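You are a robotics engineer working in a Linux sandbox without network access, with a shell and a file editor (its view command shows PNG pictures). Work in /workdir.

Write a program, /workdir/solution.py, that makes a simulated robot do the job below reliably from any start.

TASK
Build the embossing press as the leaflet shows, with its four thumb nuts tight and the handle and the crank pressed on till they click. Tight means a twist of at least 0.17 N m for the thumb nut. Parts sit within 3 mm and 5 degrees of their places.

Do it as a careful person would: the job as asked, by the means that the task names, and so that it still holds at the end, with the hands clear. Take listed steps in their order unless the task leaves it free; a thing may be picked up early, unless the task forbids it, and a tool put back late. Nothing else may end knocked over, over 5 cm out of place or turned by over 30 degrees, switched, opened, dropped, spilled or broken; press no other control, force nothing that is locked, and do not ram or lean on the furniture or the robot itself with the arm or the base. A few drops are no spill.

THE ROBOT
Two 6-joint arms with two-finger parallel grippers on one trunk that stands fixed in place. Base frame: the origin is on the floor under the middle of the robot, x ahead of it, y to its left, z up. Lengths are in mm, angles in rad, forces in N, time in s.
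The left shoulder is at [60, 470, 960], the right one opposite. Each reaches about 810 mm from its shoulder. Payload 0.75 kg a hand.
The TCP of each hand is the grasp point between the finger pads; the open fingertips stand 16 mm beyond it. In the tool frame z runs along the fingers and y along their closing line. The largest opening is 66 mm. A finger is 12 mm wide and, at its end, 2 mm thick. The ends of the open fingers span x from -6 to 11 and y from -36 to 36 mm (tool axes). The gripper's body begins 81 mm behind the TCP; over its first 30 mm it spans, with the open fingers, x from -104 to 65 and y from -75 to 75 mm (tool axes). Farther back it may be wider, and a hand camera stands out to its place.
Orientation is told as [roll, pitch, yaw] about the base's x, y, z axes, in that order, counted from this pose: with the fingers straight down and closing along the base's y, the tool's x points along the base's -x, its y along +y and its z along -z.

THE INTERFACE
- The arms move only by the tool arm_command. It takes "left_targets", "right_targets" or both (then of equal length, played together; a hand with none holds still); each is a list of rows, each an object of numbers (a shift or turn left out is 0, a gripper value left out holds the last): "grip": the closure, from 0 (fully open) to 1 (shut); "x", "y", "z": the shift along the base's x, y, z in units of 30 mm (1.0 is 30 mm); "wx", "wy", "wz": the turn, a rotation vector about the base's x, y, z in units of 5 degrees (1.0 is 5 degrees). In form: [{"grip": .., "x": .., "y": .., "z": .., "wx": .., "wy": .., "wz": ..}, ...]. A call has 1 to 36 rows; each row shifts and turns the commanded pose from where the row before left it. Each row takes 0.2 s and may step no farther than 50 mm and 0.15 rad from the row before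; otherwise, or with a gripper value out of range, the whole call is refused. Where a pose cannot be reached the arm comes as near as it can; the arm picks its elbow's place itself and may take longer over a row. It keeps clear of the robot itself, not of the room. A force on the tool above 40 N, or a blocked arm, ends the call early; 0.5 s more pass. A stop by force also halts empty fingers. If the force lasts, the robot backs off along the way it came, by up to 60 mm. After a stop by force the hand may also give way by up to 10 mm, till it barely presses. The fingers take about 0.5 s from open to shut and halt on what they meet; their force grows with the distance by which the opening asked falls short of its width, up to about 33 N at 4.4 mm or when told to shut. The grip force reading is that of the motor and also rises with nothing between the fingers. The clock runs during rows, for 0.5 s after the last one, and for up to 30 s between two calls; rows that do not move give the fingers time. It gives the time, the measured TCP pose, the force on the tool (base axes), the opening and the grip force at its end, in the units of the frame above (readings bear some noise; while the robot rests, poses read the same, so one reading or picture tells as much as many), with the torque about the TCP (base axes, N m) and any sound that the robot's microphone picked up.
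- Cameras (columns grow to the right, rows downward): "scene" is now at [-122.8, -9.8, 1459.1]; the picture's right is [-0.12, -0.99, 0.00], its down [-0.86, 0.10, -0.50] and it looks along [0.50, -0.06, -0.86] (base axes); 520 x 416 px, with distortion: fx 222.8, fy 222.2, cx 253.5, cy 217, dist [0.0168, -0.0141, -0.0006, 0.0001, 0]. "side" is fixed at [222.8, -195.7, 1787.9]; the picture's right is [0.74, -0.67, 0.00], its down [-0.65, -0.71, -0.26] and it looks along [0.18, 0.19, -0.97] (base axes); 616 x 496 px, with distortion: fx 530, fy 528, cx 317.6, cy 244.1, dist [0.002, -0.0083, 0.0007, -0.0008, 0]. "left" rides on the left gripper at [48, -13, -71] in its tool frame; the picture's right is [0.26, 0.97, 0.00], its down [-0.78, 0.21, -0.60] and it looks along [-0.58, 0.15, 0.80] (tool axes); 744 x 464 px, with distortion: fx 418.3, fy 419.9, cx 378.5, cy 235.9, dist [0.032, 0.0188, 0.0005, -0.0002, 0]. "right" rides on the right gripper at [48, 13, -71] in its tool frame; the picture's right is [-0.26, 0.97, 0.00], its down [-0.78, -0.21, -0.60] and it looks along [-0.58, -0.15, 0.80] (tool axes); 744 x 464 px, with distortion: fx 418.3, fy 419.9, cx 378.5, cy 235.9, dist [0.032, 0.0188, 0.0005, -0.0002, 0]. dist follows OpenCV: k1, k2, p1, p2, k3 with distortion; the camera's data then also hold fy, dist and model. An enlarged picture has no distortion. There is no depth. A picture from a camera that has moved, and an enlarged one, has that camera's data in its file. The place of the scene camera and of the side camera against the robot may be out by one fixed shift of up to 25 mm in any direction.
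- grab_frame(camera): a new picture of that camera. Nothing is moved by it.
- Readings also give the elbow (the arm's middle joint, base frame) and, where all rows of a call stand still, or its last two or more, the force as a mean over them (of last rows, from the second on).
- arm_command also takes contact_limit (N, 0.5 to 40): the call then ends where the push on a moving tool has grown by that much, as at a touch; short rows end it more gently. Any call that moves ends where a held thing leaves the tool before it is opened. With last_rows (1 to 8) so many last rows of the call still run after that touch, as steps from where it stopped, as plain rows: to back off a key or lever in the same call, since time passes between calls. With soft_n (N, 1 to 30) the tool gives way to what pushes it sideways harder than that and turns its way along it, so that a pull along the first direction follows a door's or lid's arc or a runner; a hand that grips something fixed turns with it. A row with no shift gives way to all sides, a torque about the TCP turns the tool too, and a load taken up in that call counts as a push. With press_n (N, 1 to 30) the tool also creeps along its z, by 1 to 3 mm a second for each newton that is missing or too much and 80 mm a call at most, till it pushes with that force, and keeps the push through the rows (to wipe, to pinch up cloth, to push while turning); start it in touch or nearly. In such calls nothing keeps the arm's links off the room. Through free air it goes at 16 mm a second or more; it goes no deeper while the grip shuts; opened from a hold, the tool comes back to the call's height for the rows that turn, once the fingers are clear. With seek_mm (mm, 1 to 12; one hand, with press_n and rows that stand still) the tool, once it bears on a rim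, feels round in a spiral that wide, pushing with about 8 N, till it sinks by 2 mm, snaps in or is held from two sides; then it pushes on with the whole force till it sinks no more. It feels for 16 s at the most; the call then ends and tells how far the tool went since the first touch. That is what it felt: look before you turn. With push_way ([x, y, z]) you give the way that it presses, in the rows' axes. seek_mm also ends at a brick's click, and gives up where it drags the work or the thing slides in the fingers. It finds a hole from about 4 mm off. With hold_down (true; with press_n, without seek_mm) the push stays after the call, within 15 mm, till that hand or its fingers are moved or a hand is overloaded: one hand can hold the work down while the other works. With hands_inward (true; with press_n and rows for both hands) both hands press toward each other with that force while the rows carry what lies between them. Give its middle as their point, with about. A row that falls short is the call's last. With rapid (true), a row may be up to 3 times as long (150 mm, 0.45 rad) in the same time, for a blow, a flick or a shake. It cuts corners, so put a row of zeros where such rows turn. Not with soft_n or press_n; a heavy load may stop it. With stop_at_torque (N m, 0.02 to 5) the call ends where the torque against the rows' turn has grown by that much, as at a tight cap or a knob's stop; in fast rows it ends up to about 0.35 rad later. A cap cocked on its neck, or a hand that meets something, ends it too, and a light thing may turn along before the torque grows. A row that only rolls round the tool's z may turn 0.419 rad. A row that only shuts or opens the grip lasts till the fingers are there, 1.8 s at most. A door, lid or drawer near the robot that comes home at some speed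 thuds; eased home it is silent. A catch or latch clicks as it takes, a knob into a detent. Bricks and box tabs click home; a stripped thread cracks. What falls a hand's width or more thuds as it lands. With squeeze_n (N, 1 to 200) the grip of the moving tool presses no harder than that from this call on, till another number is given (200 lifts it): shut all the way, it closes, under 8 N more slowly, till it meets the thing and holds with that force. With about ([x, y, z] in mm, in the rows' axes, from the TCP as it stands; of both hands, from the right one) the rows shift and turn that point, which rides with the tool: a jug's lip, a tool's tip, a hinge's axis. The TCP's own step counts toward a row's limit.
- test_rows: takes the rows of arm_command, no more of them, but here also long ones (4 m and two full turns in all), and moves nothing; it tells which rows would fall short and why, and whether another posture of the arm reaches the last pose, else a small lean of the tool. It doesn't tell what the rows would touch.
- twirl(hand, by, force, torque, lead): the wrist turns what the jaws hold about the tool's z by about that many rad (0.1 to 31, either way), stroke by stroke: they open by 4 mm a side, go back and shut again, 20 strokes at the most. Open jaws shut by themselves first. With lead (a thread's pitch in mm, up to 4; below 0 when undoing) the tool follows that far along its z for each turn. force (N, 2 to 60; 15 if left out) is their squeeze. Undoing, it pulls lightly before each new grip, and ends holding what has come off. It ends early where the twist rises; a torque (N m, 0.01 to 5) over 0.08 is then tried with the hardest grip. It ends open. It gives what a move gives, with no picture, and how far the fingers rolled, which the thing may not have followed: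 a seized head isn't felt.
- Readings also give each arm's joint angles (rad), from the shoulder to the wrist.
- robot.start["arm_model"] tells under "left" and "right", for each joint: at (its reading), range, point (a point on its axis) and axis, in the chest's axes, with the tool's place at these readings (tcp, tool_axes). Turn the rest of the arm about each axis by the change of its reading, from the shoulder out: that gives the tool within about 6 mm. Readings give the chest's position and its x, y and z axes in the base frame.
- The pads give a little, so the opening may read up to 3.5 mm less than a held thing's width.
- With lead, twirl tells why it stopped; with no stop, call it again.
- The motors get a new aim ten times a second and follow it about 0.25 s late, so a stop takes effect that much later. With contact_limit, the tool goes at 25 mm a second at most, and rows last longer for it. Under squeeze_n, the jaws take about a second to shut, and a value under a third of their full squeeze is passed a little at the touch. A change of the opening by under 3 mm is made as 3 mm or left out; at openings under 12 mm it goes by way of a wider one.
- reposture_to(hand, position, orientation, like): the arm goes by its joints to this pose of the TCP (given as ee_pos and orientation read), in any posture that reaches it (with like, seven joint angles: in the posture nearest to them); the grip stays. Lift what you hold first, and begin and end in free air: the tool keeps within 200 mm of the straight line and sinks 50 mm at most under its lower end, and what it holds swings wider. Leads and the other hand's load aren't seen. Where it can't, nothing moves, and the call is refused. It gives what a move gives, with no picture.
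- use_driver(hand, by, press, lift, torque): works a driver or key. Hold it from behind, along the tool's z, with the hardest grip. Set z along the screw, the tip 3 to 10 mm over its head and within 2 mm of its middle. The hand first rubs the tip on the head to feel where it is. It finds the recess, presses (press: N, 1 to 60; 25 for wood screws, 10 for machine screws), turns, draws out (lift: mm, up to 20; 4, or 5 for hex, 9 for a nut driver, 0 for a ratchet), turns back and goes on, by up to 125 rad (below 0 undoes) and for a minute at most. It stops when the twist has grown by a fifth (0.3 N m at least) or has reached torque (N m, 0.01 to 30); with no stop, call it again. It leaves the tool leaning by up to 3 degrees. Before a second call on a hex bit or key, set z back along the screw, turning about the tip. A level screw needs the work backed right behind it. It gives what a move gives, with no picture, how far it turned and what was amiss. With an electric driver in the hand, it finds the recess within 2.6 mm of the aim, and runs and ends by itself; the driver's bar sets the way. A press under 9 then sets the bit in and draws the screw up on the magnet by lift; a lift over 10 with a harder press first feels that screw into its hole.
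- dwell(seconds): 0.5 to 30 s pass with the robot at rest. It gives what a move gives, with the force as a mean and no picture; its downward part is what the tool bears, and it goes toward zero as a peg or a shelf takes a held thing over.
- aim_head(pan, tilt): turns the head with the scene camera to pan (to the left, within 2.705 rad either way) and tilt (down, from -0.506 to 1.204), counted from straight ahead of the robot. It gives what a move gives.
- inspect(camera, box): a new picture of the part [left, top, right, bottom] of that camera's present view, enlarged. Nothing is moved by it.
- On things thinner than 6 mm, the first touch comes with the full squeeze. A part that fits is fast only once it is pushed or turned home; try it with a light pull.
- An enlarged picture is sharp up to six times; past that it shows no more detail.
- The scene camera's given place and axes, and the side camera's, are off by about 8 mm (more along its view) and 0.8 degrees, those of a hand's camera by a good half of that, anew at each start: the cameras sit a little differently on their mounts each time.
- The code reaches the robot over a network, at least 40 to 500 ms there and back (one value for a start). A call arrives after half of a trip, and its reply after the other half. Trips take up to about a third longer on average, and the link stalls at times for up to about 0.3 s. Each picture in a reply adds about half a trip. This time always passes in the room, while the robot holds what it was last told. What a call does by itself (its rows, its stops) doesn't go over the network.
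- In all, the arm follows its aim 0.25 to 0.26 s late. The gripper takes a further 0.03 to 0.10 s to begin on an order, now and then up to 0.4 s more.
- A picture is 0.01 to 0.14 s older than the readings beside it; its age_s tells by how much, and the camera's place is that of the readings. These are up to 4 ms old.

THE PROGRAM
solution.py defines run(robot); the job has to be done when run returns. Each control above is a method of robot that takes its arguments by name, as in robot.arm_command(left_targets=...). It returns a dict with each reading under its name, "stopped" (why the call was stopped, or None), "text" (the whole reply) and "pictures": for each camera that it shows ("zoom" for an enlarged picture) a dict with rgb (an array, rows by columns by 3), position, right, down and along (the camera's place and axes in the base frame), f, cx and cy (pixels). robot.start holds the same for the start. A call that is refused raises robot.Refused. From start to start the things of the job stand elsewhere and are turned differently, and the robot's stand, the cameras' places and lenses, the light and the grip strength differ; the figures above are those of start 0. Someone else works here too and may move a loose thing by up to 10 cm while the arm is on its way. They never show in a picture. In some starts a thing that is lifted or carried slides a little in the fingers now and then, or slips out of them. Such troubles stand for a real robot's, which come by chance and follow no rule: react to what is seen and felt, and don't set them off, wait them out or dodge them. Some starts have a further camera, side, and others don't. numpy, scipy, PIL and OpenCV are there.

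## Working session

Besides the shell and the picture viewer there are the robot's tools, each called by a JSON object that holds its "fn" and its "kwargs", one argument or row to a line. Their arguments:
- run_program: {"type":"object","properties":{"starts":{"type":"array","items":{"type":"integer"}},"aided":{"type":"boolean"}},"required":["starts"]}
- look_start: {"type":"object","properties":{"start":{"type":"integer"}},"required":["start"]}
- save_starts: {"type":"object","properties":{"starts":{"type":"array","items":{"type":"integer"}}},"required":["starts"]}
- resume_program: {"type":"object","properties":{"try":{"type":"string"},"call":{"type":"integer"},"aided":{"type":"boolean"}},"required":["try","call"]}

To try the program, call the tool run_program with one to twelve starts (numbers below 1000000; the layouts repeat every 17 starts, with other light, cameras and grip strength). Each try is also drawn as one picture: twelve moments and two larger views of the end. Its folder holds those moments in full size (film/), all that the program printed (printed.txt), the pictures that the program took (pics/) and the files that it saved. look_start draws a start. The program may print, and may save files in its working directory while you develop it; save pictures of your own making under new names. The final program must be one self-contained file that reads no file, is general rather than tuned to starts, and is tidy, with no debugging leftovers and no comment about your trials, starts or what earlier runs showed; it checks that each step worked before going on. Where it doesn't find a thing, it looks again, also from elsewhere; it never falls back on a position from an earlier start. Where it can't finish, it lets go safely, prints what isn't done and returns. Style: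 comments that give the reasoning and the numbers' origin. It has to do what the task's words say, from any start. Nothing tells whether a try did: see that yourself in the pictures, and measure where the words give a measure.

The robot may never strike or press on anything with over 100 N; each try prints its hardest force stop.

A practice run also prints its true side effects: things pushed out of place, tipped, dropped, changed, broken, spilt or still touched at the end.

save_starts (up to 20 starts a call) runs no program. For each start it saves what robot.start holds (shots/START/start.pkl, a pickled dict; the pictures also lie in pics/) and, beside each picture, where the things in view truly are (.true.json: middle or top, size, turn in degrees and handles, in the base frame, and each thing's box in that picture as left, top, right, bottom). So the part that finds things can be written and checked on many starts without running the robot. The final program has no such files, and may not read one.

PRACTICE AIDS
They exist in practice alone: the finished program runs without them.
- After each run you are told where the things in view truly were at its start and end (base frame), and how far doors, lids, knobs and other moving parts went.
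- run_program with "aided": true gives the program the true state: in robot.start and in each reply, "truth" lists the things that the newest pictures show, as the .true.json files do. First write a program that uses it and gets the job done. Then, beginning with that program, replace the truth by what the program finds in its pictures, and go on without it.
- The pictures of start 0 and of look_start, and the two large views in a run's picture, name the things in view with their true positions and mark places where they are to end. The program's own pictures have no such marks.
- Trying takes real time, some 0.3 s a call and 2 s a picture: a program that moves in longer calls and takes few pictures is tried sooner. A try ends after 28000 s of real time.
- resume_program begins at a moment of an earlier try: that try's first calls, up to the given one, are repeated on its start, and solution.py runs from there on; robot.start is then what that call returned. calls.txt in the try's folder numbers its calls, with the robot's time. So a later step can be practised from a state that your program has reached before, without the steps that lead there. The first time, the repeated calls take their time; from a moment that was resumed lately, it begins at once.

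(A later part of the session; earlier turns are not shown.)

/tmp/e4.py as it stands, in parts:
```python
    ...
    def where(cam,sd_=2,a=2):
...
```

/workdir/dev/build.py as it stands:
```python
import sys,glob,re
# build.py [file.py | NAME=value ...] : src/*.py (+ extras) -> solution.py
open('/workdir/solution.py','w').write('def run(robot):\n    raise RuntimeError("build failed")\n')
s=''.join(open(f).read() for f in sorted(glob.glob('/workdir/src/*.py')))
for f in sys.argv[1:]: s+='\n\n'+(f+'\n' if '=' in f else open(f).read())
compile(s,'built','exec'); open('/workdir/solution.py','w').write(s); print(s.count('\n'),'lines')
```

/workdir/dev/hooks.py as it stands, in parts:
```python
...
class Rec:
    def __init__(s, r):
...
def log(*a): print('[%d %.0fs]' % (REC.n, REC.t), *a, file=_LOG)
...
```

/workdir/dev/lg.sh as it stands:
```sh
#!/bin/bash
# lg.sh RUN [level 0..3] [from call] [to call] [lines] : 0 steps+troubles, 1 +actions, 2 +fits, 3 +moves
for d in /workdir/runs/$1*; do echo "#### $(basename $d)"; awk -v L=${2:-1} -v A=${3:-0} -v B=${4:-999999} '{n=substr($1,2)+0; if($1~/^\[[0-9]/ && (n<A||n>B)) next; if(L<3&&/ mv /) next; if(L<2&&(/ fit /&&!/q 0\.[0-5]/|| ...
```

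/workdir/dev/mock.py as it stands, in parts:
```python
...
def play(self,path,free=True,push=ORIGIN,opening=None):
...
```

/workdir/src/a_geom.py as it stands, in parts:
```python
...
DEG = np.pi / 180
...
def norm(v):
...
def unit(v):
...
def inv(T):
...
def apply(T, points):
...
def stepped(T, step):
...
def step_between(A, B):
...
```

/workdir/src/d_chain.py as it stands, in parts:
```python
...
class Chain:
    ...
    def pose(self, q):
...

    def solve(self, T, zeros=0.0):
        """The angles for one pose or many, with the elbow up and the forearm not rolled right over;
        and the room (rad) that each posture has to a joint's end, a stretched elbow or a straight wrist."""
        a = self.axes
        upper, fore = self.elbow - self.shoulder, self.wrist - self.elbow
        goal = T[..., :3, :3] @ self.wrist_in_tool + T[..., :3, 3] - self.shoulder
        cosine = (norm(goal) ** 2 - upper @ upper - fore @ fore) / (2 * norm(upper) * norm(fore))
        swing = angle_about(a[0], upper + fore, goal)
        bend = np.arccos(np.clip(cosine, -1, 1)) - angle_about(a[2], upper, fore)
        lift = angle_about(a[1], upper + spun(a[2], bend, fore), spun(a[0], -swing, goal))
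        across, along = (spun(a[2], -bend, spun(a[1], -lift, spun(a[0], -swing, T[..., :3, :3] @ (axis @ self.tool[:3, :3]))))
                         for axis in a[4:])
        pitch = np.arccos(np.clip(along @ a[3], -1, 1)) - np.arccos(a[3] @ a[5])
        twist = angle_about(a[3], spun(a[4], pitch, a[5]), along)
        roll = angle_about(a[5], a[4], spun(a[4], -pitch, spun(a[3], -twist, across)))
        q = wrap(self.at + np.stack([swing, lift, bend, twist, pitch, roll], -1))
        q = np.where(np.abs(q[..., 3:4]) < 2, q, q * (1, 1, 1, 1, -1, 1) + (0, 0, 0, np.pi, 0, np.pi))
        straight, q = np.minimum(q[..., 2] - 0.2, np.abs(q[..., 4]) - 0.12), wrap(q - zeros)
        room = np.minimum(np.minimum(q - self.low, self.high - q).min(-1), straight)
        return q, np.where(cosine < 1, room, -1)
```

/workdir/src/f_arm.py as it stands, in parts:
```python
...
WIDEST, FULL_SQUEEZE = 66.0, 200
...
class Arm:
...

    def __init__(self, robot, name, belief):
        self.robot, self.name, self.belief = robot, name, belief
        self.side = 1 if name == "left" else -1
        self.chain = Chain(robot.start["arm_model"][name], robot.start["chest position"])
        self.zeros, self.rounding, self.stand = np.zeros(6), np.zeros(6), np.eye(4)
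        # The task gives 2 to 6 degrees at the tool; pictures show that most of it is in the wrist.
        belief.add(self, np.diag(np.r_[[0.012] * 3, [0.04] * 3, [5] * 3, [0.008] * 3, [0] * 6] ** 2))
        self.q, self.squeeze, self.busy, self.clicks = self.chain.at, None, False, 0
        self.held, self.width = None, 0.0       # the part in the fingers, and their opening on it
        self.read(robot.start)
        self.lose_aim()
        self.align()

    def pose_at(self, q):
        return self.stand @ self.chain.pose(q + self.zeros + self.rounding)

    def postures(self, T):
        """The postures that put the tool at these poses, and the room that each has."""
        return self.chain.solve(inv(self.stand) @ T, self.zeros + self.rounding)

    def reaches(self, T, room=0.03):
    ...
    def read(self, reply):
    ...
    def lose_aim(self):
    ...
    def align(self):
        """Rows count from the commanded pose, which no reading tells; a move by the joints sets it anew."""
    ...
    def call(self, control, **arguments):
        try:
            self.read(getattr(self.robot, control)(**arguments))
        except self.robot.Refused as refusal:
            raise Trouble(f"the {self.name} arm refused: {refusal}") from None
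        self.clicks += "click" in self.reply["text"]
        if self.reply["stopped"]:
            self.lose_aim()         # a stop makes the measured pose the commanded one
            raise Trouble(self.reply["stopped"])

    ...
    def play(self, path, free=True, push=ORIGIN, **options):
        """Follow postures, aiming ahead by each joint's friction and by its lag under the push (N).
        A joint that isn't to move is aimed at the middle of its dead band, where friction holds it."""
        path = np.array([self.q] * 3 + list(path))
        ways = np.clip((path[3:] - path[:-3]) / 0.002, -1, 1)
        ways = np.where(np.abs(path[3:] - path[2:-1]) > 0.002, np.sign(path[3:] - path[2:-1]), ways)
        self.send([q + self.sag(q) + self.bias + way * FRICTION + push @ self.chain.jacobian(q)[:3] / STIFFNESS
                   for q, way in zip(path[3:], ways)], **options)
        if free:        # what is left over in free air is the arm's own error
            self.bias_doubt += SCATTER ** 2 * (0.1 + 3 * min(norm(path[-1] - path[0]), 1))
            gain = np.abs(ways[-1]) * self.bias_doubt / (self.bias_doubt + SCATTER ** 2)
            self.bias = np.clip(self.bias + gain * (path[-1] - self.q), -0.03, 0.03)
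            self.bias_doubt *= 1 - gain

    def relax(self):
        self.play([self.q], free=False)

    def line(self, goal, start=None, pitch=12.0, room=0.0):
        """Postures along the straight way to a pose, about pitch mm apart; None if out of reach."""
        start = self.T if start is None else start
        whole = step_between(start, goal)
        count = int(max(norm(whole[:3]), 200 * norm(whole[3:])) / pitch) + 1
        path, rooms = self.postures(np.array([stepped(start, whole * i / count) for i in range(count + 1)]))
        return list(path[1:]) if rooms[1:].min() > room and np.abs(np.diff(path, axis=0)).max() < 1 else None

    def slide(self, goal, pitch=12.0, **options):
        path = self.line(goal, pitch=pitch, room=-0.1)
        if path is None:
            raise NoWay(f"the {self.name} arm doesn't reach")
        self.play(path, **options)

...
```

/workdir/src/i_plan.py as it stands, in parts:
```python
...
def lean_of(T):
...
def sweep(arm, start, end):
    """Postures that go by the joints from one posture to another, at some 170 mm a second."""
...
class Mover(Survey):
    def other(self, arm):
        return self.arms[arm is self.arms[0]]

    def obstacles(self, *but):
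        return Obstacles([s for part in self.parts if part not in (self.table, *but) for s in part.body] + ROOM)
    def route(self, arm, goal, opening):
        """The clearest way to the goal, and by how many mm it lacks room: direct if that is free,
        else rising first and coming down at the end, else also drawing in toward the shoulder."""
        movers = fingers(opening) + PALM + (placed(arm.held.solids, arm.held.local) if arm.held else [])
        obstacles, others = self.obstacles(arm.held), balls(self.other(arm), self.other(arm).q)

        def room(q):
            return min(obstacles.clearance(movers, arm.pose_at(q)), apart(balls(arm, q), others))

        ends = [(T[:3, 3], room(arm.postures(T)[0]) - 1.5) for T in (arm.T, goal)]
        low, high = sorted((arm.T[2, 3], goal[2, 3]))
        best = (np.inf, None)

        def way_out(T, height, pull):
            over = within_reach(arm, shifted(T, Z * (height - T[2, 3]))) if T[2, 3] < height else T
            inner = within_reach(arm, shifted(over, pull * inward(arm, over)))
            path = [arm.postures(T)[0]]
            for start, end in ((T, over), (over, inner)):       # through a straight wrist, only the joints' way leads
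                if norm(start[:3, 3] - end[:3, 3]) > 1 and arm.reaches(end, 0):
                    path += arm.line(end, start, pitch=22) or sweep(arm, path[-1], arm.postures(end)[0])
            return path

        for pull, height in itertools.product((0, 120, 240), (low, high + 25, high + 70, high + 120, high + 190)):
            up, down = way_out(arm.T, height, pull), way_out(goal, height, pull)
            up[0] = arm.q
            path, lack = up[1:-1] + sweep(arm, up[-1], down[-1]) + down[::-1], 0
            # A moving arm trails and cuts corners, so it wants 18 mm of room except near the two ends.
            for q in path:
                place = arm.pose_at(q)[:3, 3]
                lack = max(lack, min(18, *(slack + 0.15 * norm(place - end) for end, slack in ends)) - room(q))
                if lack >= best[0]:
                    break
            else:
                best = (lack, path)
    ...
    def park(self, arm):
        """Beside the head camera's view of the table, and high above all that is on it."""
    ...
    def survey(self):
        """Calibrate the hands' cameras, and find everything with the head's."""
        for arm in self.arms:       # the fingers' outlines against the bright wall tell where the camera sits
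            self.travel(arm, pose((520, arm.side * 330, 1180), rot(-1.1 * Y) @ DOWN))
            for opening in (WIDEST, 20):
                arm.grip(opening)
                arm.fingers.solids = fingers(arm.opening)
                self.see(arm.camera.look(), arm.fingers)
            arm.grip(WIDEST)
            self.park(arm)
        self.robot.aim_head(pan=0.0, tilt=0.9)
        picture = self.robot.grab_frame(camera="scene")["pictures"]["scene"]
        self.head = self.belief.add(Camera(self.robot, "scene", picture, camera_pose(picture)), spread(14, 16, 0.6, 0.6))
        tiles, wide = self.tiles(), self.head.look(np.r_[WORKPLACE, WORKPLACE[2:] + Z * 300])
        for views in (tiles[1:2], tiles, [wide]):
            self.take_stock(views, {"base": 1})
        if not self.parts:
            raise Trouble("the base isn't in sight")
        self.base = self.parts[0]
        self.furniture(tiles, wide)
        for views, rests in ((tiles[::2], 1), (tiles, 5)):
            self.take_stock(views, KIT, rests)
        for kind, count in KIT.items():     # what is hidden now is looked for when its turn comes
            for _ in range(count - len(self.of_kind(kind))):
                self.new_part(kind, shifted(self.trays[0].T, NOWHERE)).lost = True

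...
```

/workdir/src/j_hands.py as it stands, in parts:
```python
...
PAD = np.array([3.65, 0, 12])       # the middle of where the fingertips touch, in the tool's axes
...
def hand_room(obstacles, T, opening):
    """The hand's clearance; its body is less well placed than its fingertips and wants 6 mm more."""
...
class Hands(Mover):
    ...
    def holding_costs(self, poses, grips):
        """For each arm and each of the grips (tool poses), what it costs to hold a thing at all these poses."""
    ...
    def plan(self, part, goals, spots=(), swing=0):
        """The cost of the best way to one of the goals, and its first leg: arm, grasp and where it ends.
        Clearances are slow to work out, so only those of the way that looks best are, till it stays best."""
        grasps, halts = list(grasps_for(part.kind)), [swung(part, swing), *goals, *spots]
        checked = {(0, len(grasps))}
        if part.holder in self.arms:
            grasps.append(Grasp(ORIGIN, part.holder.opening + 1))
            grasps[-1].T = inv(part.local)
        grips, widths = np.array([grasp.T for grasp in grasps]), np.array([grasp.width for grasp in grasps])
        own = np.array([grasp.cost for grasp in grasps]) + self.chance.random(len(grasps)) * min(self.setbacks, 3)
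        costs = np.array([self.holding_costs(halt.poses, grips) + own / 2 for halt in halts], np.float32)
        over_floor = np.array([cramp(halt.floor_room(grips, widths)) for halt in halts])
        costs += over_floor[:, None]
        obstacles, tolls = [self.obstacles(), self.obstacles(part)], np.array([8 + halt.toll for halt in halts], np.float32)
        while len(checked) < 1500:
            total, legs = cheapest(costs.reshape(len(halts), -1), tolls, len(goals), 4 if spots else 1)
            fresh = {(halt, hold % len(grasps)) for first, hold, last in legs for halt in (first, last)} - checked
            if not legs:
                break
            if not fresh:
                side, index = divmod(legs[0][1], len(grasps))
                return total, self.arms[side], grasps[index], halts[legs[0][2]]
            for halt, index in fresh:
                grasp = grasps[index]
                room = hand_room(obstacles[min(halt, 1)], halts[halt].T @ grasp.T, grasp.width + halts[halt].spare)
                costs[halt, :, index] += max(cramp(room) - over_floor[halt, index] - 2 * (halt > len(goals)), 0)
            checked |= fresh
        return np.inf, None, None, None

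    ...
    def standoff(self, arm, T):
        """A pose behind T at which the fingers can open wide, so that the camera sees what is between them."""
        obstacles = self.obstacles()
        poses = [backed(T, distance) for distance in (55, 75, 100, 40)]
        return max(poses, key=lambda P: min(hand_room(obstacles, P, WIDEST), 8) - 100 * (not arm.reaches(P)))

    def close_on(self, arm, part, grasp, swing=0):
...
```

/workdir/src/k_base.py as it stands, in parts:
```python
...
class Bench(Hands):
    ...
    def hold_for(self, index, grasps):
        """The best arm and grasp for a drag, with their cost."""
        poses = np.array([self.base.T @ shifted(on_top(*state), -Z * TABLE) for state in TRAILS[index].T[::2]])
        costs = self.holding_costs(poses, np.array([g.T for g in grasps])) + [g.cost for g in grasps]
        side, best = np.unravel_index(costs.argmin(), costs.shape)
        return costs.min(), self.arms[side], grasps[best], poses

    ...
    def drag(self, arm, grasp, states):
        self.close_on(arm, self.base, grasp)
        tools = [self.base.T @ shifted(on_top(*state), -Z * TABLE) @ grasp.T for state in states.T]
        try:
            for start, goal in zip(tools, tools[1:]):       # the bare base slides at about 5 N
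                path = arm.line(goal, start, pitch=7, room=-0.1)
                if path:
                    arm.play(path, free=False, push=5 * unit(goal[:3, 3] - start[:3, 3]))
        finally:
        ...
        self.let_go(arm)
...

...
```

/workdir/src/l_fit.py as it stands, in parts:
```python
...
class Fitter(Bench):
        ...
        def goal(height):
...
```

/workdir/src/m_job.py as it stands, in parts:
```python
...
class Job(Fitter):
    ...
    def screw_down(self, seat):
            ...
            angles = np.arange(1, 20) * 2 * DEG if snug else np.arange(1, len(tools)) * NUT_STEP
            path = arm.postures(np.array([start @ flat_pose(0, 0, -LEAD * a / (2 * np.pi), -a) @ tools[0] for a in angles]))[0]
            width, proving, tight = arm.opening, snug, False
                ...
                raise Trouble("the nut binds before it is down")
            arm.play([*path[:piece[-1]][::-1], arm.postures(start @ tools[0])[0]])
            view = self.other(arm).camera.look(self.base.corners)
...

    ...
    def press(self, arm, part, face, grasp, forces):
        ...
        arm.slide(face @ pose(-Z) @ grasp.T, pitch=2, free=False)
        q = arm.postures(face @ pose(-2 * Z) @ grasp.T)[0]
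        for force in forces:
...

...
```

```bash
cd /workdir && python - <<'E'
import re
def sub(f,a,b,n=1):
    s=open(f).read(); assert s.count(a)>=1,(f,a); open(f,'w').write(s.replace(a,b) if n==0 else s.replace(a,b,n))
open('/workdir/dev/ed.py','w').write('''def sub(f,a,b,n=1):
    f='/workdir/'+f if '/' in f else __import__('glob').glob('/workdir/src/'+f+'_*.py')[0]
    s=open(f).read(); assert s.count(a)==1 or (n==0 and a in s),(f,s.count(a),a); open(f,'w').write(s.replace(a,b))
''')
exec(open('/workdir/dev/ed.py').read())
sub('f','''    def __init__(self, robot, name, belief):
        self.robot, self.name, self.belief = robot, name, belief
''','''    def __init__(self, robot, name, belief):
        self.robot, self.name, self.belief, self.other = robot, name, belief, None
''')
sub('f','''        self.lose_aim()
        self.align()

''','''        self.lose_aim()

''')
sub('f','''        self.clicks += "click" in self.reply["text"]
        if self.reply["stopped"]:
            self.lose_aim()         # a stop makes the measured pose the commanded one
''','''        self.other.read(self.reply)
        self.clicks += "click" in self.reply["text"]
        if self.reply["stopped"]:
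            for arm in (self, self.other):      # a stop makes the measured poses the commanded ones
                arm.lose_aim()
''')
sub('f','''            self.bias_doubt *= 1 - gain
''','''            self.bias_doubt *= 1 - gain
            self.aligned &= np.abs(self.bias).max() < 0.02      # more than friction explains
''')
sub('g','''        for arm in self.arms:
            picture = robot.start''','''        for arm, arm.other in zip(self.arms, self.arms[::-1]):
            picture = robot.start''')
sub('i','''    def other(self, arm):
        return self.arms[arm is self.arms[0]]

''','')
for f in 'ilm': sub(f,'self.other(arm)','arm.other',0)
sub('i','''where the camera sits
''','''where the camera sits
            arm.align()
''')
sub('j','''        costs += over_floor[:, None]
''','''        costs += over_floor[:, None]
        if part.holder in self.arms:
            costs[0] = np.inf
            costs[0, self.arms.index(part.holder), -1] = 0
''')
sub('k','''        costs = self.holding_costs(poses, np.array([g.T for g in grasps])) + [g.cost for g in grasps]
''','''        grips = np.array([grasp.T for grasp in grasps])
        stud = apply(grips[0], PAD)
        pull = unit(apply(inv(poses[0]) @ poses[1], stud) - stud)       # best across the fingers, or the stud rolls out
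        costs = self.holding_costs(poses, grips) + [grasp.cost for grasp in grasps] + 6 * (1 - np.abs(grips[:, :3, 1] @ pull))
''')
E
grep -n "self.other(" src/*.py dev/mock.py /tmp/x*.py; OMP_NUM_THREADS=1 ONLY=crank,handle python dev/mock.py -v 9 2>&1 | grep -v "^    \|==" | tail -30 | cut -c1-200
```

```text
/tmp/x1.py:4:        ot=self.other(arm); ob=balls(ot,ot.q); O=self.obstacles(arm.held); mv=fingers(o)+PALM
Traceback (most recent call last):
  File "/workdir/dev/mock.py", line 53, in persist
  File "/workdir/src/m_job.py", line 129, in snap_on
  File "/workdir/dev/mock.py", line 42, in press
  File "/workdir/src/m_job.py", line 101, in press
  File "/workdir/src/f_arm.py", line 162, in slide
NoWay: the right arm doesn't reach
Traceback (most recent call last):
  File "/workdir/dev/mock.py", line 53, in persist
  File "/workdir/src/m_job.py", line 129, in snap_on
  File "/workdir/dev/mock.py", line 42, in press
  File "/workdir/src/m_job.py", line 101, in press
  File "/workdir/src/f_arm.py", line 162, in slide
NoWay: the right arm doesn't reach
blo:L8
>[325. 345.]
AT [ 370. -110.] -131
cra:L53
>[382.  75.]
cra:R22
>46
press:L20
press:R56
!!the right arm doesn't reach
press:L20
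press:R56
!!the right arm doesn't reach
FAILED
## 9 11s cpu 173s sim blo:L8>[325. 345.] AT [ 370. -110.] -131 cra:L53>[382.  75.] cra:R22>46 press:L20 press:R56 !!the right arm doesn't reach press:L20 press:R56 !!the right arm doesn't reach FAILED
```

```bash
cd /workdir && cat > /tmp/x4.py <<'E'
_p2=Job.press
def press(self,arm,part,face,g,f):
    F=part.T@face
    print(arm.name,'lean',lean_of(F@g.T)/DEG)
    for n,T in (('stand',self.standoff(arm,F@g.T)),('12',F@pose(12*Z)@g.T),('0',F@g.T)):
        q,r=arm.postures(T); print('  ',n,T[:3,3],q/DEG,'%.2f'%r)
    _p2(self,arm,part,face,g,f)
Job.press=press
E
X=/tmp/x4.py OMP_NUM_THREADS=1 ONLY=crank python dev/mock.py 9 5 2>&1 | cut -c1-200 | grep -v -A3 "^left" | tail -20
```

```text
   12 [377. -96. 864.] [  63.   58.   36.   -8.   68. -156.] 0.22
   0 [377. -96. 852.] [  63.   58.   38.   -8.   66. -156.] 0.21
right lean 56.17415502943029
   stand [ 271. -282.  848.] [  11.    7.  160.  110.   51. -128.] 0.31
   12 [ 288. -212.  792.] [ 30.  26. 150. -44. -54.  40.] 0.48
   0 [ 296. -203.  792.] [ 31.  26. 148. -44. -52.  42.] 0.52
## 9 11s cpu 173s sim blo:L8>[325. 345.] AT [ 370. -110.] -131 cra:L53>[382.  75.] cra:R22>46 press:L20 press:R56 !!the right arm doesn't reach press:L20 press:R56 !!the right arm doesn't reach FAILED
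left lean 1.4787793334710982e-06
   stand [360.   5. 908.] [57. 45. 49.  0. 86. 10.] 0.44
   12 [360.   5. 865.] [57. 47. 54.  0. 79. 10.] 0.41
   0 [360.   5. 853.] [57. 47. 55.  0. 77. 10.] 0.39
right lean 56.174155029430295
   stand [ 284. -153.  823.] [ 38.  20. 142. -54. -45.  54.] 0.62
   12 [ 285. -118.  792.] [ 43.  29. 136. -45. -45.  50.] 0.67
   0 [ 291. -108.  792.] [ 44.  30. 134. -46. -44.  51.] 0.64
left lean 1.4787793334710982e-06
   stand [353.  -7. 939.] [58. 47. 39.  0. 94. 26.] 0.40
   12 [353.  -7. 896.] [58. 47. 47.  0. 85. 26.] 0.40
   0 [353.  -7. 884.] [58. 48. 49.  0. 83. 26.] 0.39
## 5 17s cpu 178s sim blo:L0>[445. 165.] AT [350.  -5.] -122 cra:L48(-1.9) LACK12 LACK12>[301. 195.] cra:L1>[321. 172.] cra:R38>36 press:L0 press:R56 press:L0
```

```bash
cd /workdir && python - <<'E'
exec(open('/workdir/dev/ed.py').read())
sub('d','''    def solve(self, T, zeros=0.0):
        """The angles for one pose or many, with the elbow up and the forearm not rolled right over;
        and the room (rad) that each posture has to a joint's end, a stretched elbow or a straight wrist."""''',
'''    def solve(self, T, zeros, like=None):
        """The angles for one pose or many, with the elbow up and the forearm rolled like that posture's or else
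        not right over; and the room (rad) that each has to a joint's end, a stretched elbow or a straight wrist."""''')
sub('d','''        q = np.where(np.abs(q[..., 3:4]) < 2, q, q * (1, 1, 1, 1, -1, 1) + (0, 0, 0, np.pi, 0, np.pi))
''','''        keep = np.abs(q[..., 3:4]) < 2 if like is None else np.cos(q[..., 3:4] - like[3]) > 0
        q = np.where(keep, q, q * (1, 1, 1, 1, -1, 1) + (0, 0, 0, np.pi, 0, np.pi))
''')
sub('f','''    def postures(self, T):
        """The postures that put the tool at these poses, and the room that each has."""
        return self.chain.solve(inv(self.stand) @ T, self.zeros + self.rounding)
''','''    def postures(self, T, like=None):
        """The postures that put the tool at these poses, and the room that each has."""
        return self.chain.solve(inv(self.stand) @ T, self.zeros + self.rounding, like)
''')
sub('f','''        """Postures along the straight way to a pose, about pitch mm apart; None if out of reach."""
        start = self.T if start is None else start
        whole = step_between(start, goal)
        count = int(max(norm(whole[:3]), 200 * norm(whole[3:])) / pitch) + 1
        path, rooms = self.postures(np.array([stepped(start, whole * i / count) for i in range(count + 1)]))
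''','''        """Postures along the straight way from a posture to a pose, about pitch mm apart; None if out of reach."""
        T = self.pose_at(start)
        whole = step_between(T, goal)
        count = int(max(norm(whole[:3]), 200 * norm(whole[3:])) / pitch) + 1
        path, rooms = self.postures(np.array([stepped(T, whole * i / count) for i in range(count + 1)]), start)
''')
sub('f','def line(self, goal, start=None, pitch=12.0, room=0.0):','def line(self, start, goal, pitch=12.0, room=0.0):')
sub('f','path = self.line(goal, pitch=pitch, room=-0.1)','path = self.line(self.q, goal, pitch, room=-0.1)')
sub('i','''        def way_out(T, height, pull):
            over''','''        def way_out(q, height, pull):
            T, path = arm.pose_at(q), [q]
            over''')
sub('i','''            path = [arm.postures(T)[0]]
            for start, end''','''            for start, end''')
sub('i','path += arm.line(end, start, pitch=22) or','path += arm.line(path[-1], end, pitch=22) or')
sub('i','''            up, down = way_out(arm.T, height, pull), way_out(goal, height, pull)
            up[0] = arm.q
''','''            up, down = way_out(arm.q, height, pull), way_out(last, height, pull)
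''')
sub('i','''        ends = [(T[:3, 3], room(arm.postures(T)[0]) - 1.5) for T in (arm.T, goal)]
''','''        last = arm.postures(goal)[0]
        ends = [(arm.T[:3, 3], room(arm.q) - 1.5), (goal[:3, 3], room(last) - 1.5)]
''')
sub('k','path = arm.line(goal, start, pitch=7, room=-0.1)','path = arm.line(arm.postures(start, arm.q)[0], goal, pitch=7, room=-0.1)')
sub('j','''        return max(poses, key=lambda P: min(hand_room(obstacles, P, WIDEST), 8) - 100 * (not arm.reaches(P)))''',
'''        return max(poses, key=lambda P: min(hand_room(obstacles, P, WIDEST), 8)
                   + 100 * (arm.reaches(P) and arm.line(arm.postures(P)[0], T) is not None))''')
sub('m','@ tools[0] for a in angles]))[0]','@ tools[0] for a in angles]), arm.q)[0]')
sub('m','arm.postures(start @ tools[0])[0]])','arm.postures(start @ tools[0], arm.q)[0]])')
sub('m','q = arm.postures(face @ pose(-2 * Z) @ grasp.T)[0]','q = arm.postures(face @ pose(-2 * Z) @ grasp.T, arm.q)[0]')
E
grep -n "\.line(" src/*.py | cut -c1-150
cat > /tmp/e2.py <<'E'
def run(robot):
    robot=Rec(robot); J=Job(robot)
    for arm in J.arms: arm.align(); J.park(arm)
    arm=J.arms[1]
    for q in ([10,-30,130,-50,-45,54],[10,-30,120,0,85,20],[10,-30,130,60,-45,-120],[10,-30,120,-30,70,140],[20,-30,130,0,-50,0],[10,-30,120,100,50,-128],[20,-30,130,-44,-54,40],[10,-30,120,0,85,-160],[20,-30,130,-60,-20,160]):
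        q=np.array(q)*DEG; arm.bias*=0
        try: arm.play(sweep(arm,arm.q,q),free=False)
        except Trouble as e: log(e)
        log('went',q/DEG,arm.q/DEG)
E
python dev/build.py dev/hooks.py /tmp/e2.py; OMP_NUM_THREADS=1 ONLY=crank python dev/mock.py 9 13 2>&1 | cut -c1-200
```

```text
src/f_arm.py:160:        path = self.line(self.q, goal, pitch, room=-0.1)
src/i_plan.py:114:                    path += arm.line(path[-1], end, pitch=22) or sweep(arm, path[-1], arm.postures(end)[0])
src/j_hands.py:231:                   + 100 * (arm.reaches(P) and arm.line(arm.postures(P)[0], T) is not None))
src/k_base.py:103:                path = arm.line(arm.postures(start, arm.q)[0], goal, pitch=7, room=-0.1)
2479 lines
## 9 10s cpu 173s sim blo:L8>[325. 345.] AT [ 370. -110.] -131 cra:L53>[382.  75.] cra:R22>46 press:L20 press:R56 press:R0
## 13 7s cpu 150s sim AT [ 370. -100.] -130 cra:L52>[328.  69.] cra:R22>46 press:L15 press:R56 press:R0
```

{"fn": "run_program", "kwargs": {
  "starts": [5]
}}

```text
start 5: the program ran to its end; ended at 65 s after 14 calls; force stops 0; side effects: none; picture: runs/042_start5/film.png
truly, at the start (base frame, mm): press base middle [394.0, -17.0, 795.0], turned -8.0 degrees; side frame middle [550.0, 349.0, 782.0], turned -91.0 degrees; side frame middle [549.0, 291.0, 782.0], turned -91.0 degrees; bronze bearing block middle [464.0, 352.0, 760.0], turned -91.0 degrees; bronze bearing block middle [462.0, 290.0, 760.0], turned -91.0 degrees; bronze bearing block middle [451.0, 225.0, 760.0], turned -146.0 degrees; bronze bearing block middle [465.0, 93.0, 754.0], turned -102.0 degrees; pressure pad middle [394.0, 343.0, 751.0], turned -162.0 degrees; pressure pad middle [397.0, 292.0, 751.0], turned -91.0 degrees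; plain steel roller middle [579.0, -353.0, 762.0], turned -1.0 degrees; ribbed brass roller middle [523.0, -343.0, 762.0], turned -1.0 degrees; feed plate middle [350.0, -284.0, 766.0], turned -91.0 degrees; feed plate middle [308.0, -407.0, 764.0], turned 57.0 degrees; gear guard middle [547.0, 227.0, 784.0], turned -91.0 degrees; top bridge middle [443.0, -346.0, 759.0], turned -91.0 degrees; thumb nut middle [336.0, 355.0, 753.0], turned -91.0 degrees
truly, at the end (base frame, mm): press base middle [394.0, -17.0, 795.0], turned -8.0 degrees; side frame middle [550.0, 349.0, 782.0], turned -91.0 degrees; side frame middle [549.0, 291.0, 782.0], turned -91.0 degrees; bronze bearing block middle [464.0, 352.0, 760.0], turned -91.0 degrees; bronze bearing block middle [462.0, 290.0, 760.0], turned -91.0 degrees; bronze bearing block middle [451.0, 225.0, 760.0], turned -146.0 degrees; bronze bearing block middle [465.0, 93.0, 754.0], turned -102.0 degrees; pressure pad middle [394.0, 343.0, 751.0], turned -162.0 degrees; pressure pad middle [397.0, 292.0, 751.0], turned -91.0 degrees; plain steel roller middle [579.0, -353.0, 762.0], turned -1.0 degrees; ribbed brass roller middle [523.0, -343.0, 762.0], turned -1.0 degrees; feed plate middle [350.0, -284.0, 766.0], turned -91.0 degrees; feed plate middle [308.0, -407.0, 764.0], turned 57.0 degrees; gear guard middle [547.0, 227.0, 784.0], turned -91.0 degrees; top bridge middle [443.0, -346.0, 759.0], turned -91.0 degrees; thumb nut middle [336.0, 355.0, 753.0], turned -91.0 degrees
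```

```bash
cd /workdir && cat runs/042_start5/log.txt | cut -c1-300 | sed 's/  */ /g'
```

```text
[2 3s] mv l 8 free [-0.4 0.4 1. -0.1 -0.4 0.1] F[ 3. -2. 1.] w65.9 tw 0.01
[4 7s] mv r 14 free [-1.8 0. 2.9 0.1 -0.3 0.2] F[3. 0. 2.] w65.9 tw 0.01
[5 12s] mv r 20 [-2.1 -1.4 3. 0.1 -0.3 -0.1] F[2. 1. 1.] w65.9 tw -0.03
[5 12s] went [ 10. -30. 130. -50. -45. 54.] [ 9.8 -30.5 129.9 -50.3 -44.9 54.5]
[6 17s] mv r 19 [ 1.5 0.9 -1.7 0.1 0.4 0.3] F[ 0. 0. -2.] w65.9 tw -0.02
[6 17s] went [ 10. -30. 120. 0. 85. 20.] [ 10. -29.4 119.9 0.2 84.9 19.6]
[7 23s] mv r 20 [-1.2 -0.4 0.2 -0. 0.1 -0.1] F[ 3. -0. 2.] w65.9 tw 0.05
[7 23s] went [ 10. -30. 130. 60. -45. -120.] [ 10. -30.2 130.1 60.3 -45. -120.4]
[8 31s] mv r 36 [-0.7 0.1 1.3 0.1 -0.2 -0. ] F[-1. -0. -1.] w65.9 tw -0.05
[8 31s] went [ 10. -30. 120. -30. 70. 140.] [ 10. -30.2 119.9 -30. 70.1 140. ]
[9 38s] mv r 20 [-0.5 0.7 -1.5 0. 0.3 -0.2] F[2. 1. 1.] w65.9 tw -0.02
[9 38s] went [ 20. -30. 130. 0. -50. 0.] [ 20.5 -30.1 130.3 0.8 -49.9 -0.9]
[10 42s] mv r 19 [-0.2 -1.2 1.4 -0.3 -0.4 -0.3] F[-3. 0. -1.] w65.9 tw 0.01
[10 42s] went [ 10. -30. 120. 100. 50. -128.] [ 9.8 -30.2 119.8 99.6 49.9 -128. ]
[11 48s] mv r 24 [ 0.9 -1.3 -1.1 -0.3 0.3 -0.3] F[2. 0. 0.] w65.9 tw 0.02
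[11 48s] went [ 20. -30. 130. -44. -54. 40.] [ 19.7 -30.2 130.1 -44.4 -53.7 40.4]
[12 55s] mv r 28 [-0.2 -0.7 0.4 0. -0.3 -0.3] F[-0. 0. -2.] w65.9 tw 0.01
[12 55s] went [ 10. -30. 120. 0. 85. -160.] [ 9.9 -30.2 120.1 -0.1 84.9 -159.8]
[14 65s] mv r 44 [-0.4 -0.5 -2. -0.3 0.4 -0.1] F[ 1. -0. 0.] w65.9 tw 0.00
[14 65s] went [ 20. -30. 130. -60. -20. 160.] [ 20. -30.1 130.1 -61. -19.6 160.9]
```

```bash
cd /workdir; python dev/build.py dev/hooks.py MAXSET=2
```

```text
2471 lines
```

{"fn": "run_program", "kwargs": {
  "starts": [5,2,3]
}}

```text
start 5: the program ran to its end; ended at 2731 s after 1833 calls; force stops 0; side effects: none; picture: runs/043_start5/film.png
truly, at the start (base frame, mm): press base middle [394.0, -17.0, 795.0], turned -8.0 degrees; side frame middle [550.0, 349.0, 782.0], turned -91.0 degrees; side frame middle [549.0, 291.0, 782.0], turned -91.0 degrees; bronze bearing block middle [464.0, 352.0, 760.0], turned -91.0 degrees; bronze bearing block middle [462.0, 290.0, 760.0], turned -91.0 degrees; bronze bearing block middle [451.0, 225.0, 760.0], turned -146.0 degrees; bronze bearing block middle [465.0, 93.0, 754.0], turned -102.0 degrees; pressure pad middle [394.0, 343.0, 751.0], turned -162.0 degrees; pressure pad middle [397.0, 292.0, 751.0], turned -91.0 degrees; plain steel roller middle [579.0, -353.0, 762.0], turned -1.0 degrees; ribbed brass roller middle [523.0, -343.0, 762.0], turned -1.0 degrees; feed plate middle [350.0, -284.0, 766.0], turned -91.0 degrees; feed plate middle [308.0, -407.0, 764.0], turned 57.0 degrees; gear guard middle [547.0, 227.0, 784.0], turned -91.0 degrees; top bridge middle [443.0, -346.0, 759.0], turned -91.0 degrees; thumb nut middle [336.0, 355.0, 753.0], turned -91.0 degrees
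truly, at the end (base frame, mm): press base middle [368.0, -12.0, 795.0], turned -122.0 degrees; side frame middle [398.0, 36.0, 792.0], turned -122.0 degrees; side frame middle [327.0, -76.0, 792.0], turned -122.0 degrees; bronze bearing block middle [327.0, -76.0, 804.0], turned 58.0 degrees; bronze bearing block middle [398.0, 36.0, 804.0], turned -122.0 degrees; bronze bearing block middle [328.0, -77.0, 776.0], turned 58.0 degrees; bronze bearing block middle [399.0, 36.0, 776.0], turned 58.0 degrees; pressure pad middle [328.0, -76.0, 823.0], turned -122.0 degrees; pressure pad middle [398.0, 36.0, 823.0], turned 58.0 degrees; plain steel roller middle [360.0, -25.0, 784.0], turned -32.0 degrees; ribbed brass roller middle [364.0, -17.0, 812.0], turned -32.0 degrees; feed plate middle [396.0, -41.0, 776.0], turned -122.0 degrees; feed plate middle [329.0, 1.0, 776.0], turned -122.0 degrees; gear guard middle [410.0, 54.0, 794.0], turned -122.0 degrees; top bridge middle [363.0, -20.0, 833.0], turned 58.0 degrees; thumb nut middle [376.0, 50.0, 844.0], turned 148.0 degrees
FAILED the crank the right arm doesn't reach

start 2: the program ran to its end; ended at 1513 s after 945 calls; force stops 0; side effects: none; picture: runs/043_start2/film.png
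truly, at the start (base frame, mm): press base middle [444.0, -70.0, 795.0], turned -177.0 degrees; side frame middle [553.0, 292.0, 782.0], turned -90.0 degrees; side frame middle [553.0, 234.0, 782.0], turned -90.0 degrees; bronze bearing block middle [467.0, 293.0, 760.0], turned -90.0 degrees; bronze bearing block middle [467.0, 231.0, 760.0], turned -90.0 degrees; bronze bearing block middle [450.0, 170.0, 760.0], turned -168.0 degrees; bronze bearing block middle [467.0, 107.0, 760.0], turned -90.0 degrees; pressure pad middle [401.0, 293.0, 751.0], turned -90.0 degrees; pressure pad middle [385.0, 204.0, 751.0], turned 163.0 degrees; plain steel roller middle [580.0, -401.0, 762.0], turned -1.0 degrees; ribbed brass roller middle [524.0, -391.0, 762.0], turned -1.0 degrees; feed plate middle [315.0, -305.0, 764.0], turned -132.0 degrees; feed plate middle [314.0, -454.0, 764.0], turned 33.0 degrees; gear guard middle [553.0, 170.0, 784.0], turned -90.0 degrees; top bridge middle [444.0, -394.0, 759.0], turned -91.0 degrees; thumb nut middle [339.0, 293.0, 753.0], turned -90.0 degrees
truly, at the end (base frame, mm): press base middle [380.0, -58.0, 795.0], turned -128.0 degrees; side frame middle [415.0, -13.0, 792.0], turned -129.0 degrees; side frame middle [335.0, -118.0, 792.0], turned -128.0 degrees; bronze bearing block middle [335.0, -118.0, 804.0], turned 52.0 degrees; bronze bearing block middle [416.0, -13.0, 804.0], turned -128.0 degrees; bronze bearing block middle [416.0, -13.0, 776.0], turned -128.0 degrees; bronze bearing block middle [336.0, -118.0, 776.0], turned -128.0 degrees; pressure pad middle [416.0, -13.0, 823.0], turned -128.0 degrees; pressure pad middle [335.0, -118.0, 823.0], turned -128.0 degrees; plain steel roller middle [372.0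, -69.0, 784.0], turned -38.0 degrees; ribbed brass roller middle [378.0, -63.0, 812.0], turned -38.0 degrees; feed plate middle [338.0, -31.0, 770.0], turned -128.0 degrees; feed plate middle [311.0, -455.0, 764.0], turned 35.0 degrees; gear guard middle [428.0, 4.0, 794.0], turned -127.0 degrees; top bridge middle [440.0, -394.0, 759.0], turned -91.0 degrees; thumb nut middle [336.0, 293.0, 753.0], turned -90.0 degrees
FAILED the guard and the feed plates there is no way to take the feed plate

start 3: the program ran to its end; ended at 993 s after 619 calls; force stops 0; side effects: none; picture: runs/043_start3/film.png
truly, at the start (base frame, mm): press base middle [468.0, -57.0, 795.0], turned -83.0 degrees; side frame middle [547.0, 339.0, 782.0], turned -89.0 degrees; side frame middle [548.0, 281.0, 782.0], turned -89.0 degrees; bronze bearing block middle [461.0, 338.0, 760.0], turned -89.0 degrees; bronze bearing block middle [462.0, 276.0, 760.0], turned -89.0 degrees; bronze bearing block middle [472.0, 228.0, 760.0], turned 93.0 degrees; bronze bearing block middle [375.0, 86.0, 754.0], turned 44.0 degrees; pressure pad middle [395.0, 337.0, 751.0], turned -89.0 degrees; pressure pad middle [396.0, 275.0, 751.0], turned -89.0 degrees; plain steel roller middle [577.0, -330.0, 762.0], turned -1.0 degrees; ribbed brass roller middle [521.0, -319.0, 762.0], turned -1.0 degrees; feed plate middle [349.0, -257.0, 766.0], turned -91.0 degrees; feed plate middle [337.0, -453.0, 764.0], turned -57.0 degrees; gear guard middle [550.0, 217.0, 784.0], turned -89.0 degrees; top bridge middle [442.0, -321.0, 759.0], turned -91.0 degrees; thumb nut middle [333.0, 336.0, 753.0], turned -89.0 degrees
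truly, at the end (base frame, mm): press base middle [388.0, -25.0, 795.0], turned -128.0 degrees; side frame middle [342.0, -83.0, 792.0], turned 51.0 degrees; side frame middle [423.0, 20.0, 792.0], turned -128.0 degrees; bronze bearing block middle [342.0, -84.0, 776.0], turned 51.0 degrees; bronze bearing block middle [459.0, 276.0, 760.0], turned -84.0 degrees; bronze bearing block middle [423.0, 19.0, 804.0], turned -128.0 degrees; bronze bearing block middle [424.0, 20.0, 776.0], turned -129.0 degrees; pressure pad middle [395.0, 337.0, 751.0], turned -89.0 degrees; pressure pad middle [396.0, 275.0, 751.0], turned -89.0 degrees; plain steel roller middle [380.0, -37.0, 784.0], turned -38.0 degrees; ribbed brass roller middle [520.0, -319.0, 762.0], turned -1.0 degrees; feed plate middle [348.0, -257.0, 766.0], turned -91.0 degrees; feed plate middle [337.0, -453.0, 764.0], turned -56.0 degrees; gear guard middle [550.0, 217.0, 784.0], turned -89.0 degrees; top bridge middle [441.0, -321.0, 759.0], turned -91.0 degrees; thumb nut middle [333.0, 336.0, 753.0], turned -89.0 degrees
FAILED the brass roller with its blocks the block lies otherwise than it seemed
```

```bash
cd /workdir; dev/lg.sh 043 0 0 9999 25
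```

```text
#### 043_start2
[28 76s] OFF left q [62.7 55.4 20.3 1.1 91.6 75.9] d [-0 -1.5 5.1 0.2 -2.9 0] F[-2 5 -2] w65.8
[734 1119s] !! TROUBLE the pad doesn't sit @ mount
[805 1235s] !! TROUBLE the pad doesn't sit @ mount
[825 1289s] OFF left q [51.2 55.3 22.2 1.4 97.2 102.9] d [-0.1 -1.1 3.7 -0.1 -2.3 0.1] F[-4 5 -2] w41.5
[929 1437s] !! TROUBLE the feed plate doesn't sit @ mount
[935 1452s] !! TROUBLE there is no way to take the feed plate @ mount>fetch
[941 1483s] !! TROUBLE there is no way to take the feed plate @ mount>fetch
[941 1483s] == FAILED there is no way to take the feed plate
#### 043_start3
[38 104s] !! TROUBLE the block isn't where it should be @ clear_bench>fetch>take>close_on>lose
[581 912s] ! arm_command stopped in row 5 (left hand): the held thing left the tool; the commanded pose is now the measured one stopped in row 5 (left hand): the held thing left the tool; th
[581 912s] !! TROUBLE stopped in row 5 (left hand): the held thing left the tool; the commanded pose is now the measured one @ mount>insert>travel>play>send>call
[590 928s] OFF right q [59.1 16.9 91.3 -4.9 70.7 14] d [-0.5 0 2.5 1.1 -3 0.1] F[0 1 -0] w66.0
[601 951s] !! TROUBLE the fingers missed the block @ mount>fetch>take>close_on
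[614 974s] !! TROUBLE the block lies otherwise than it seemed @ mount>fetch>take>close_on
[614 974s] == FAILED the block lies otherwise than it seemed
#### 043_start5
[611 852s] !! TROUBLE the block doesn't go in @ mount>insert
[827 1120s] !! TROUBLE the pad doesn't sit @ mount
[1190 1707s] OFF left q [65.1 58.2 20.7 -0 101.7 163.6] d [0 2.1 -2.7 -0.1 1.3 -0.1] F[-3 7 -2] w65.9
[1773 2613s] !! TROUBLE the fingers missed the crank @ snap_on>mount>fetch>take>close_on
[1782 2633s] !! TROUBLE the crank isn't where it should be @ snap_on>mount>fetch>take>close_on>lose
[1819 2710s] !! TROUBLE the right arm doesn't reach @ snap_on>mount>insert>travel
[1819 2710s] == FAILED the right arm doesn't reach
```

```bash
cd /workdir && for r in 043_start5; do grep STEP runs/$r/log.txt | while read l; do n=$(echo $l | sed 's/^\[\([0-9]*\).*/\1/'); echo "$l $(stat -c %y runs/$r/state$n.pkl | cut -c12-19)"; done; awk '{print $4}' runs/$r/calls.txt | sort | uniq -c; done; stat -c '%n %y' runs/043*/log.txt runs/043*/film.png; du -sh runs/043*
```

```text
[22 26s] == STEP 0 calibrate None cpu 30 09:44:25
[36 92s] == STEP 1 clear_bench None cpu 34 09:45:03
[60 136s] == STEP 2 set_base None cpu 37 09:45:44
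[147 282s] == STEP 3 mount frame cpu 54 09:47:57
[209 360s] == STEP 4 mount frame cpu 61 09:49:27
[276 440s] == STEP 5 mount block cpu 66 09:51:13
[316 496s] == STEP 6 mount block cpu 72 09:53:00
[360 561s] == STEP 7 mount steel roller cpu 78 09:55:06
[409 632s] == STEP 8 mount block cpu 85 09:56:58
[476 708s] == STEP 9 mount block cpu 90 09:58:48
[694 924s] == STEP 10 mount brass roller cpu 111 10:06:22
[756 1014s] == STEP 11 mount pad cpu 122 10:09:41
[790 1064s] == STEP 12 mount pad cpu 125 10:11:11
[836 1146s] == STEP 13 mount guard cpu 130 10:13:18
[874 1204s] == STEP 14 mount feed plate cpu 138 10:14:50
[911 1265s] == STEP 15 mount feed plate cpu 142 10:16:37
[944 1305s] == STEP 16 mount bridge cpu 146 10:18:25
[974 1348s] == STEP 17 mount nut cpu 149 10:19:30
[1009 1408s] == STEP 18 screw_down nut cpu 152 10:20:33
[1158 1655s] == STEP 19 mount nut cpu 159 10:29:33
[1188 1701s] == STEP 20 screw_down nut cpu 162 10:30:28
[1359 1970s] == STEP 21 mount nut cpu 169 10:38:32
[1388 2012s] == STEP 22 screw_down nut cpu 172 10:39:25
[1543 2265s] == STEP 23 mount nut cpu 180 10:48:33
[1613 2336s] == STEP 24 screw_down nut cpu 184 10:50:11
[1766 2592s] == STEP 25 snap_on crank cpu 190 10:59:11
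      1 aim_head
   1455 arm_command
      1 grab_frame
    371 inspect
      5 reposture_to
runs/043_start2/log.txt 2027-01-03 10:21:52.784959494 +0000
runs/043_start3/log.txt 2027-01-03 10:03:51.337008060 +0000
runs/043_start5/log.txt 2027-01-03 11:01:24.812852969 +0000
runs/043_start2/film.png 1970-01-01 00:00:00.000000000 +0000
runs/043_start3/film.png 1970-01-01 00:00:00.000000000 +0000
runs/043_start5/film.png 1970-01-01 00:00:00.000000000 +0000
162M	runs/043_start2
98M	runs/043_start3
274M	runs/043_start5
```

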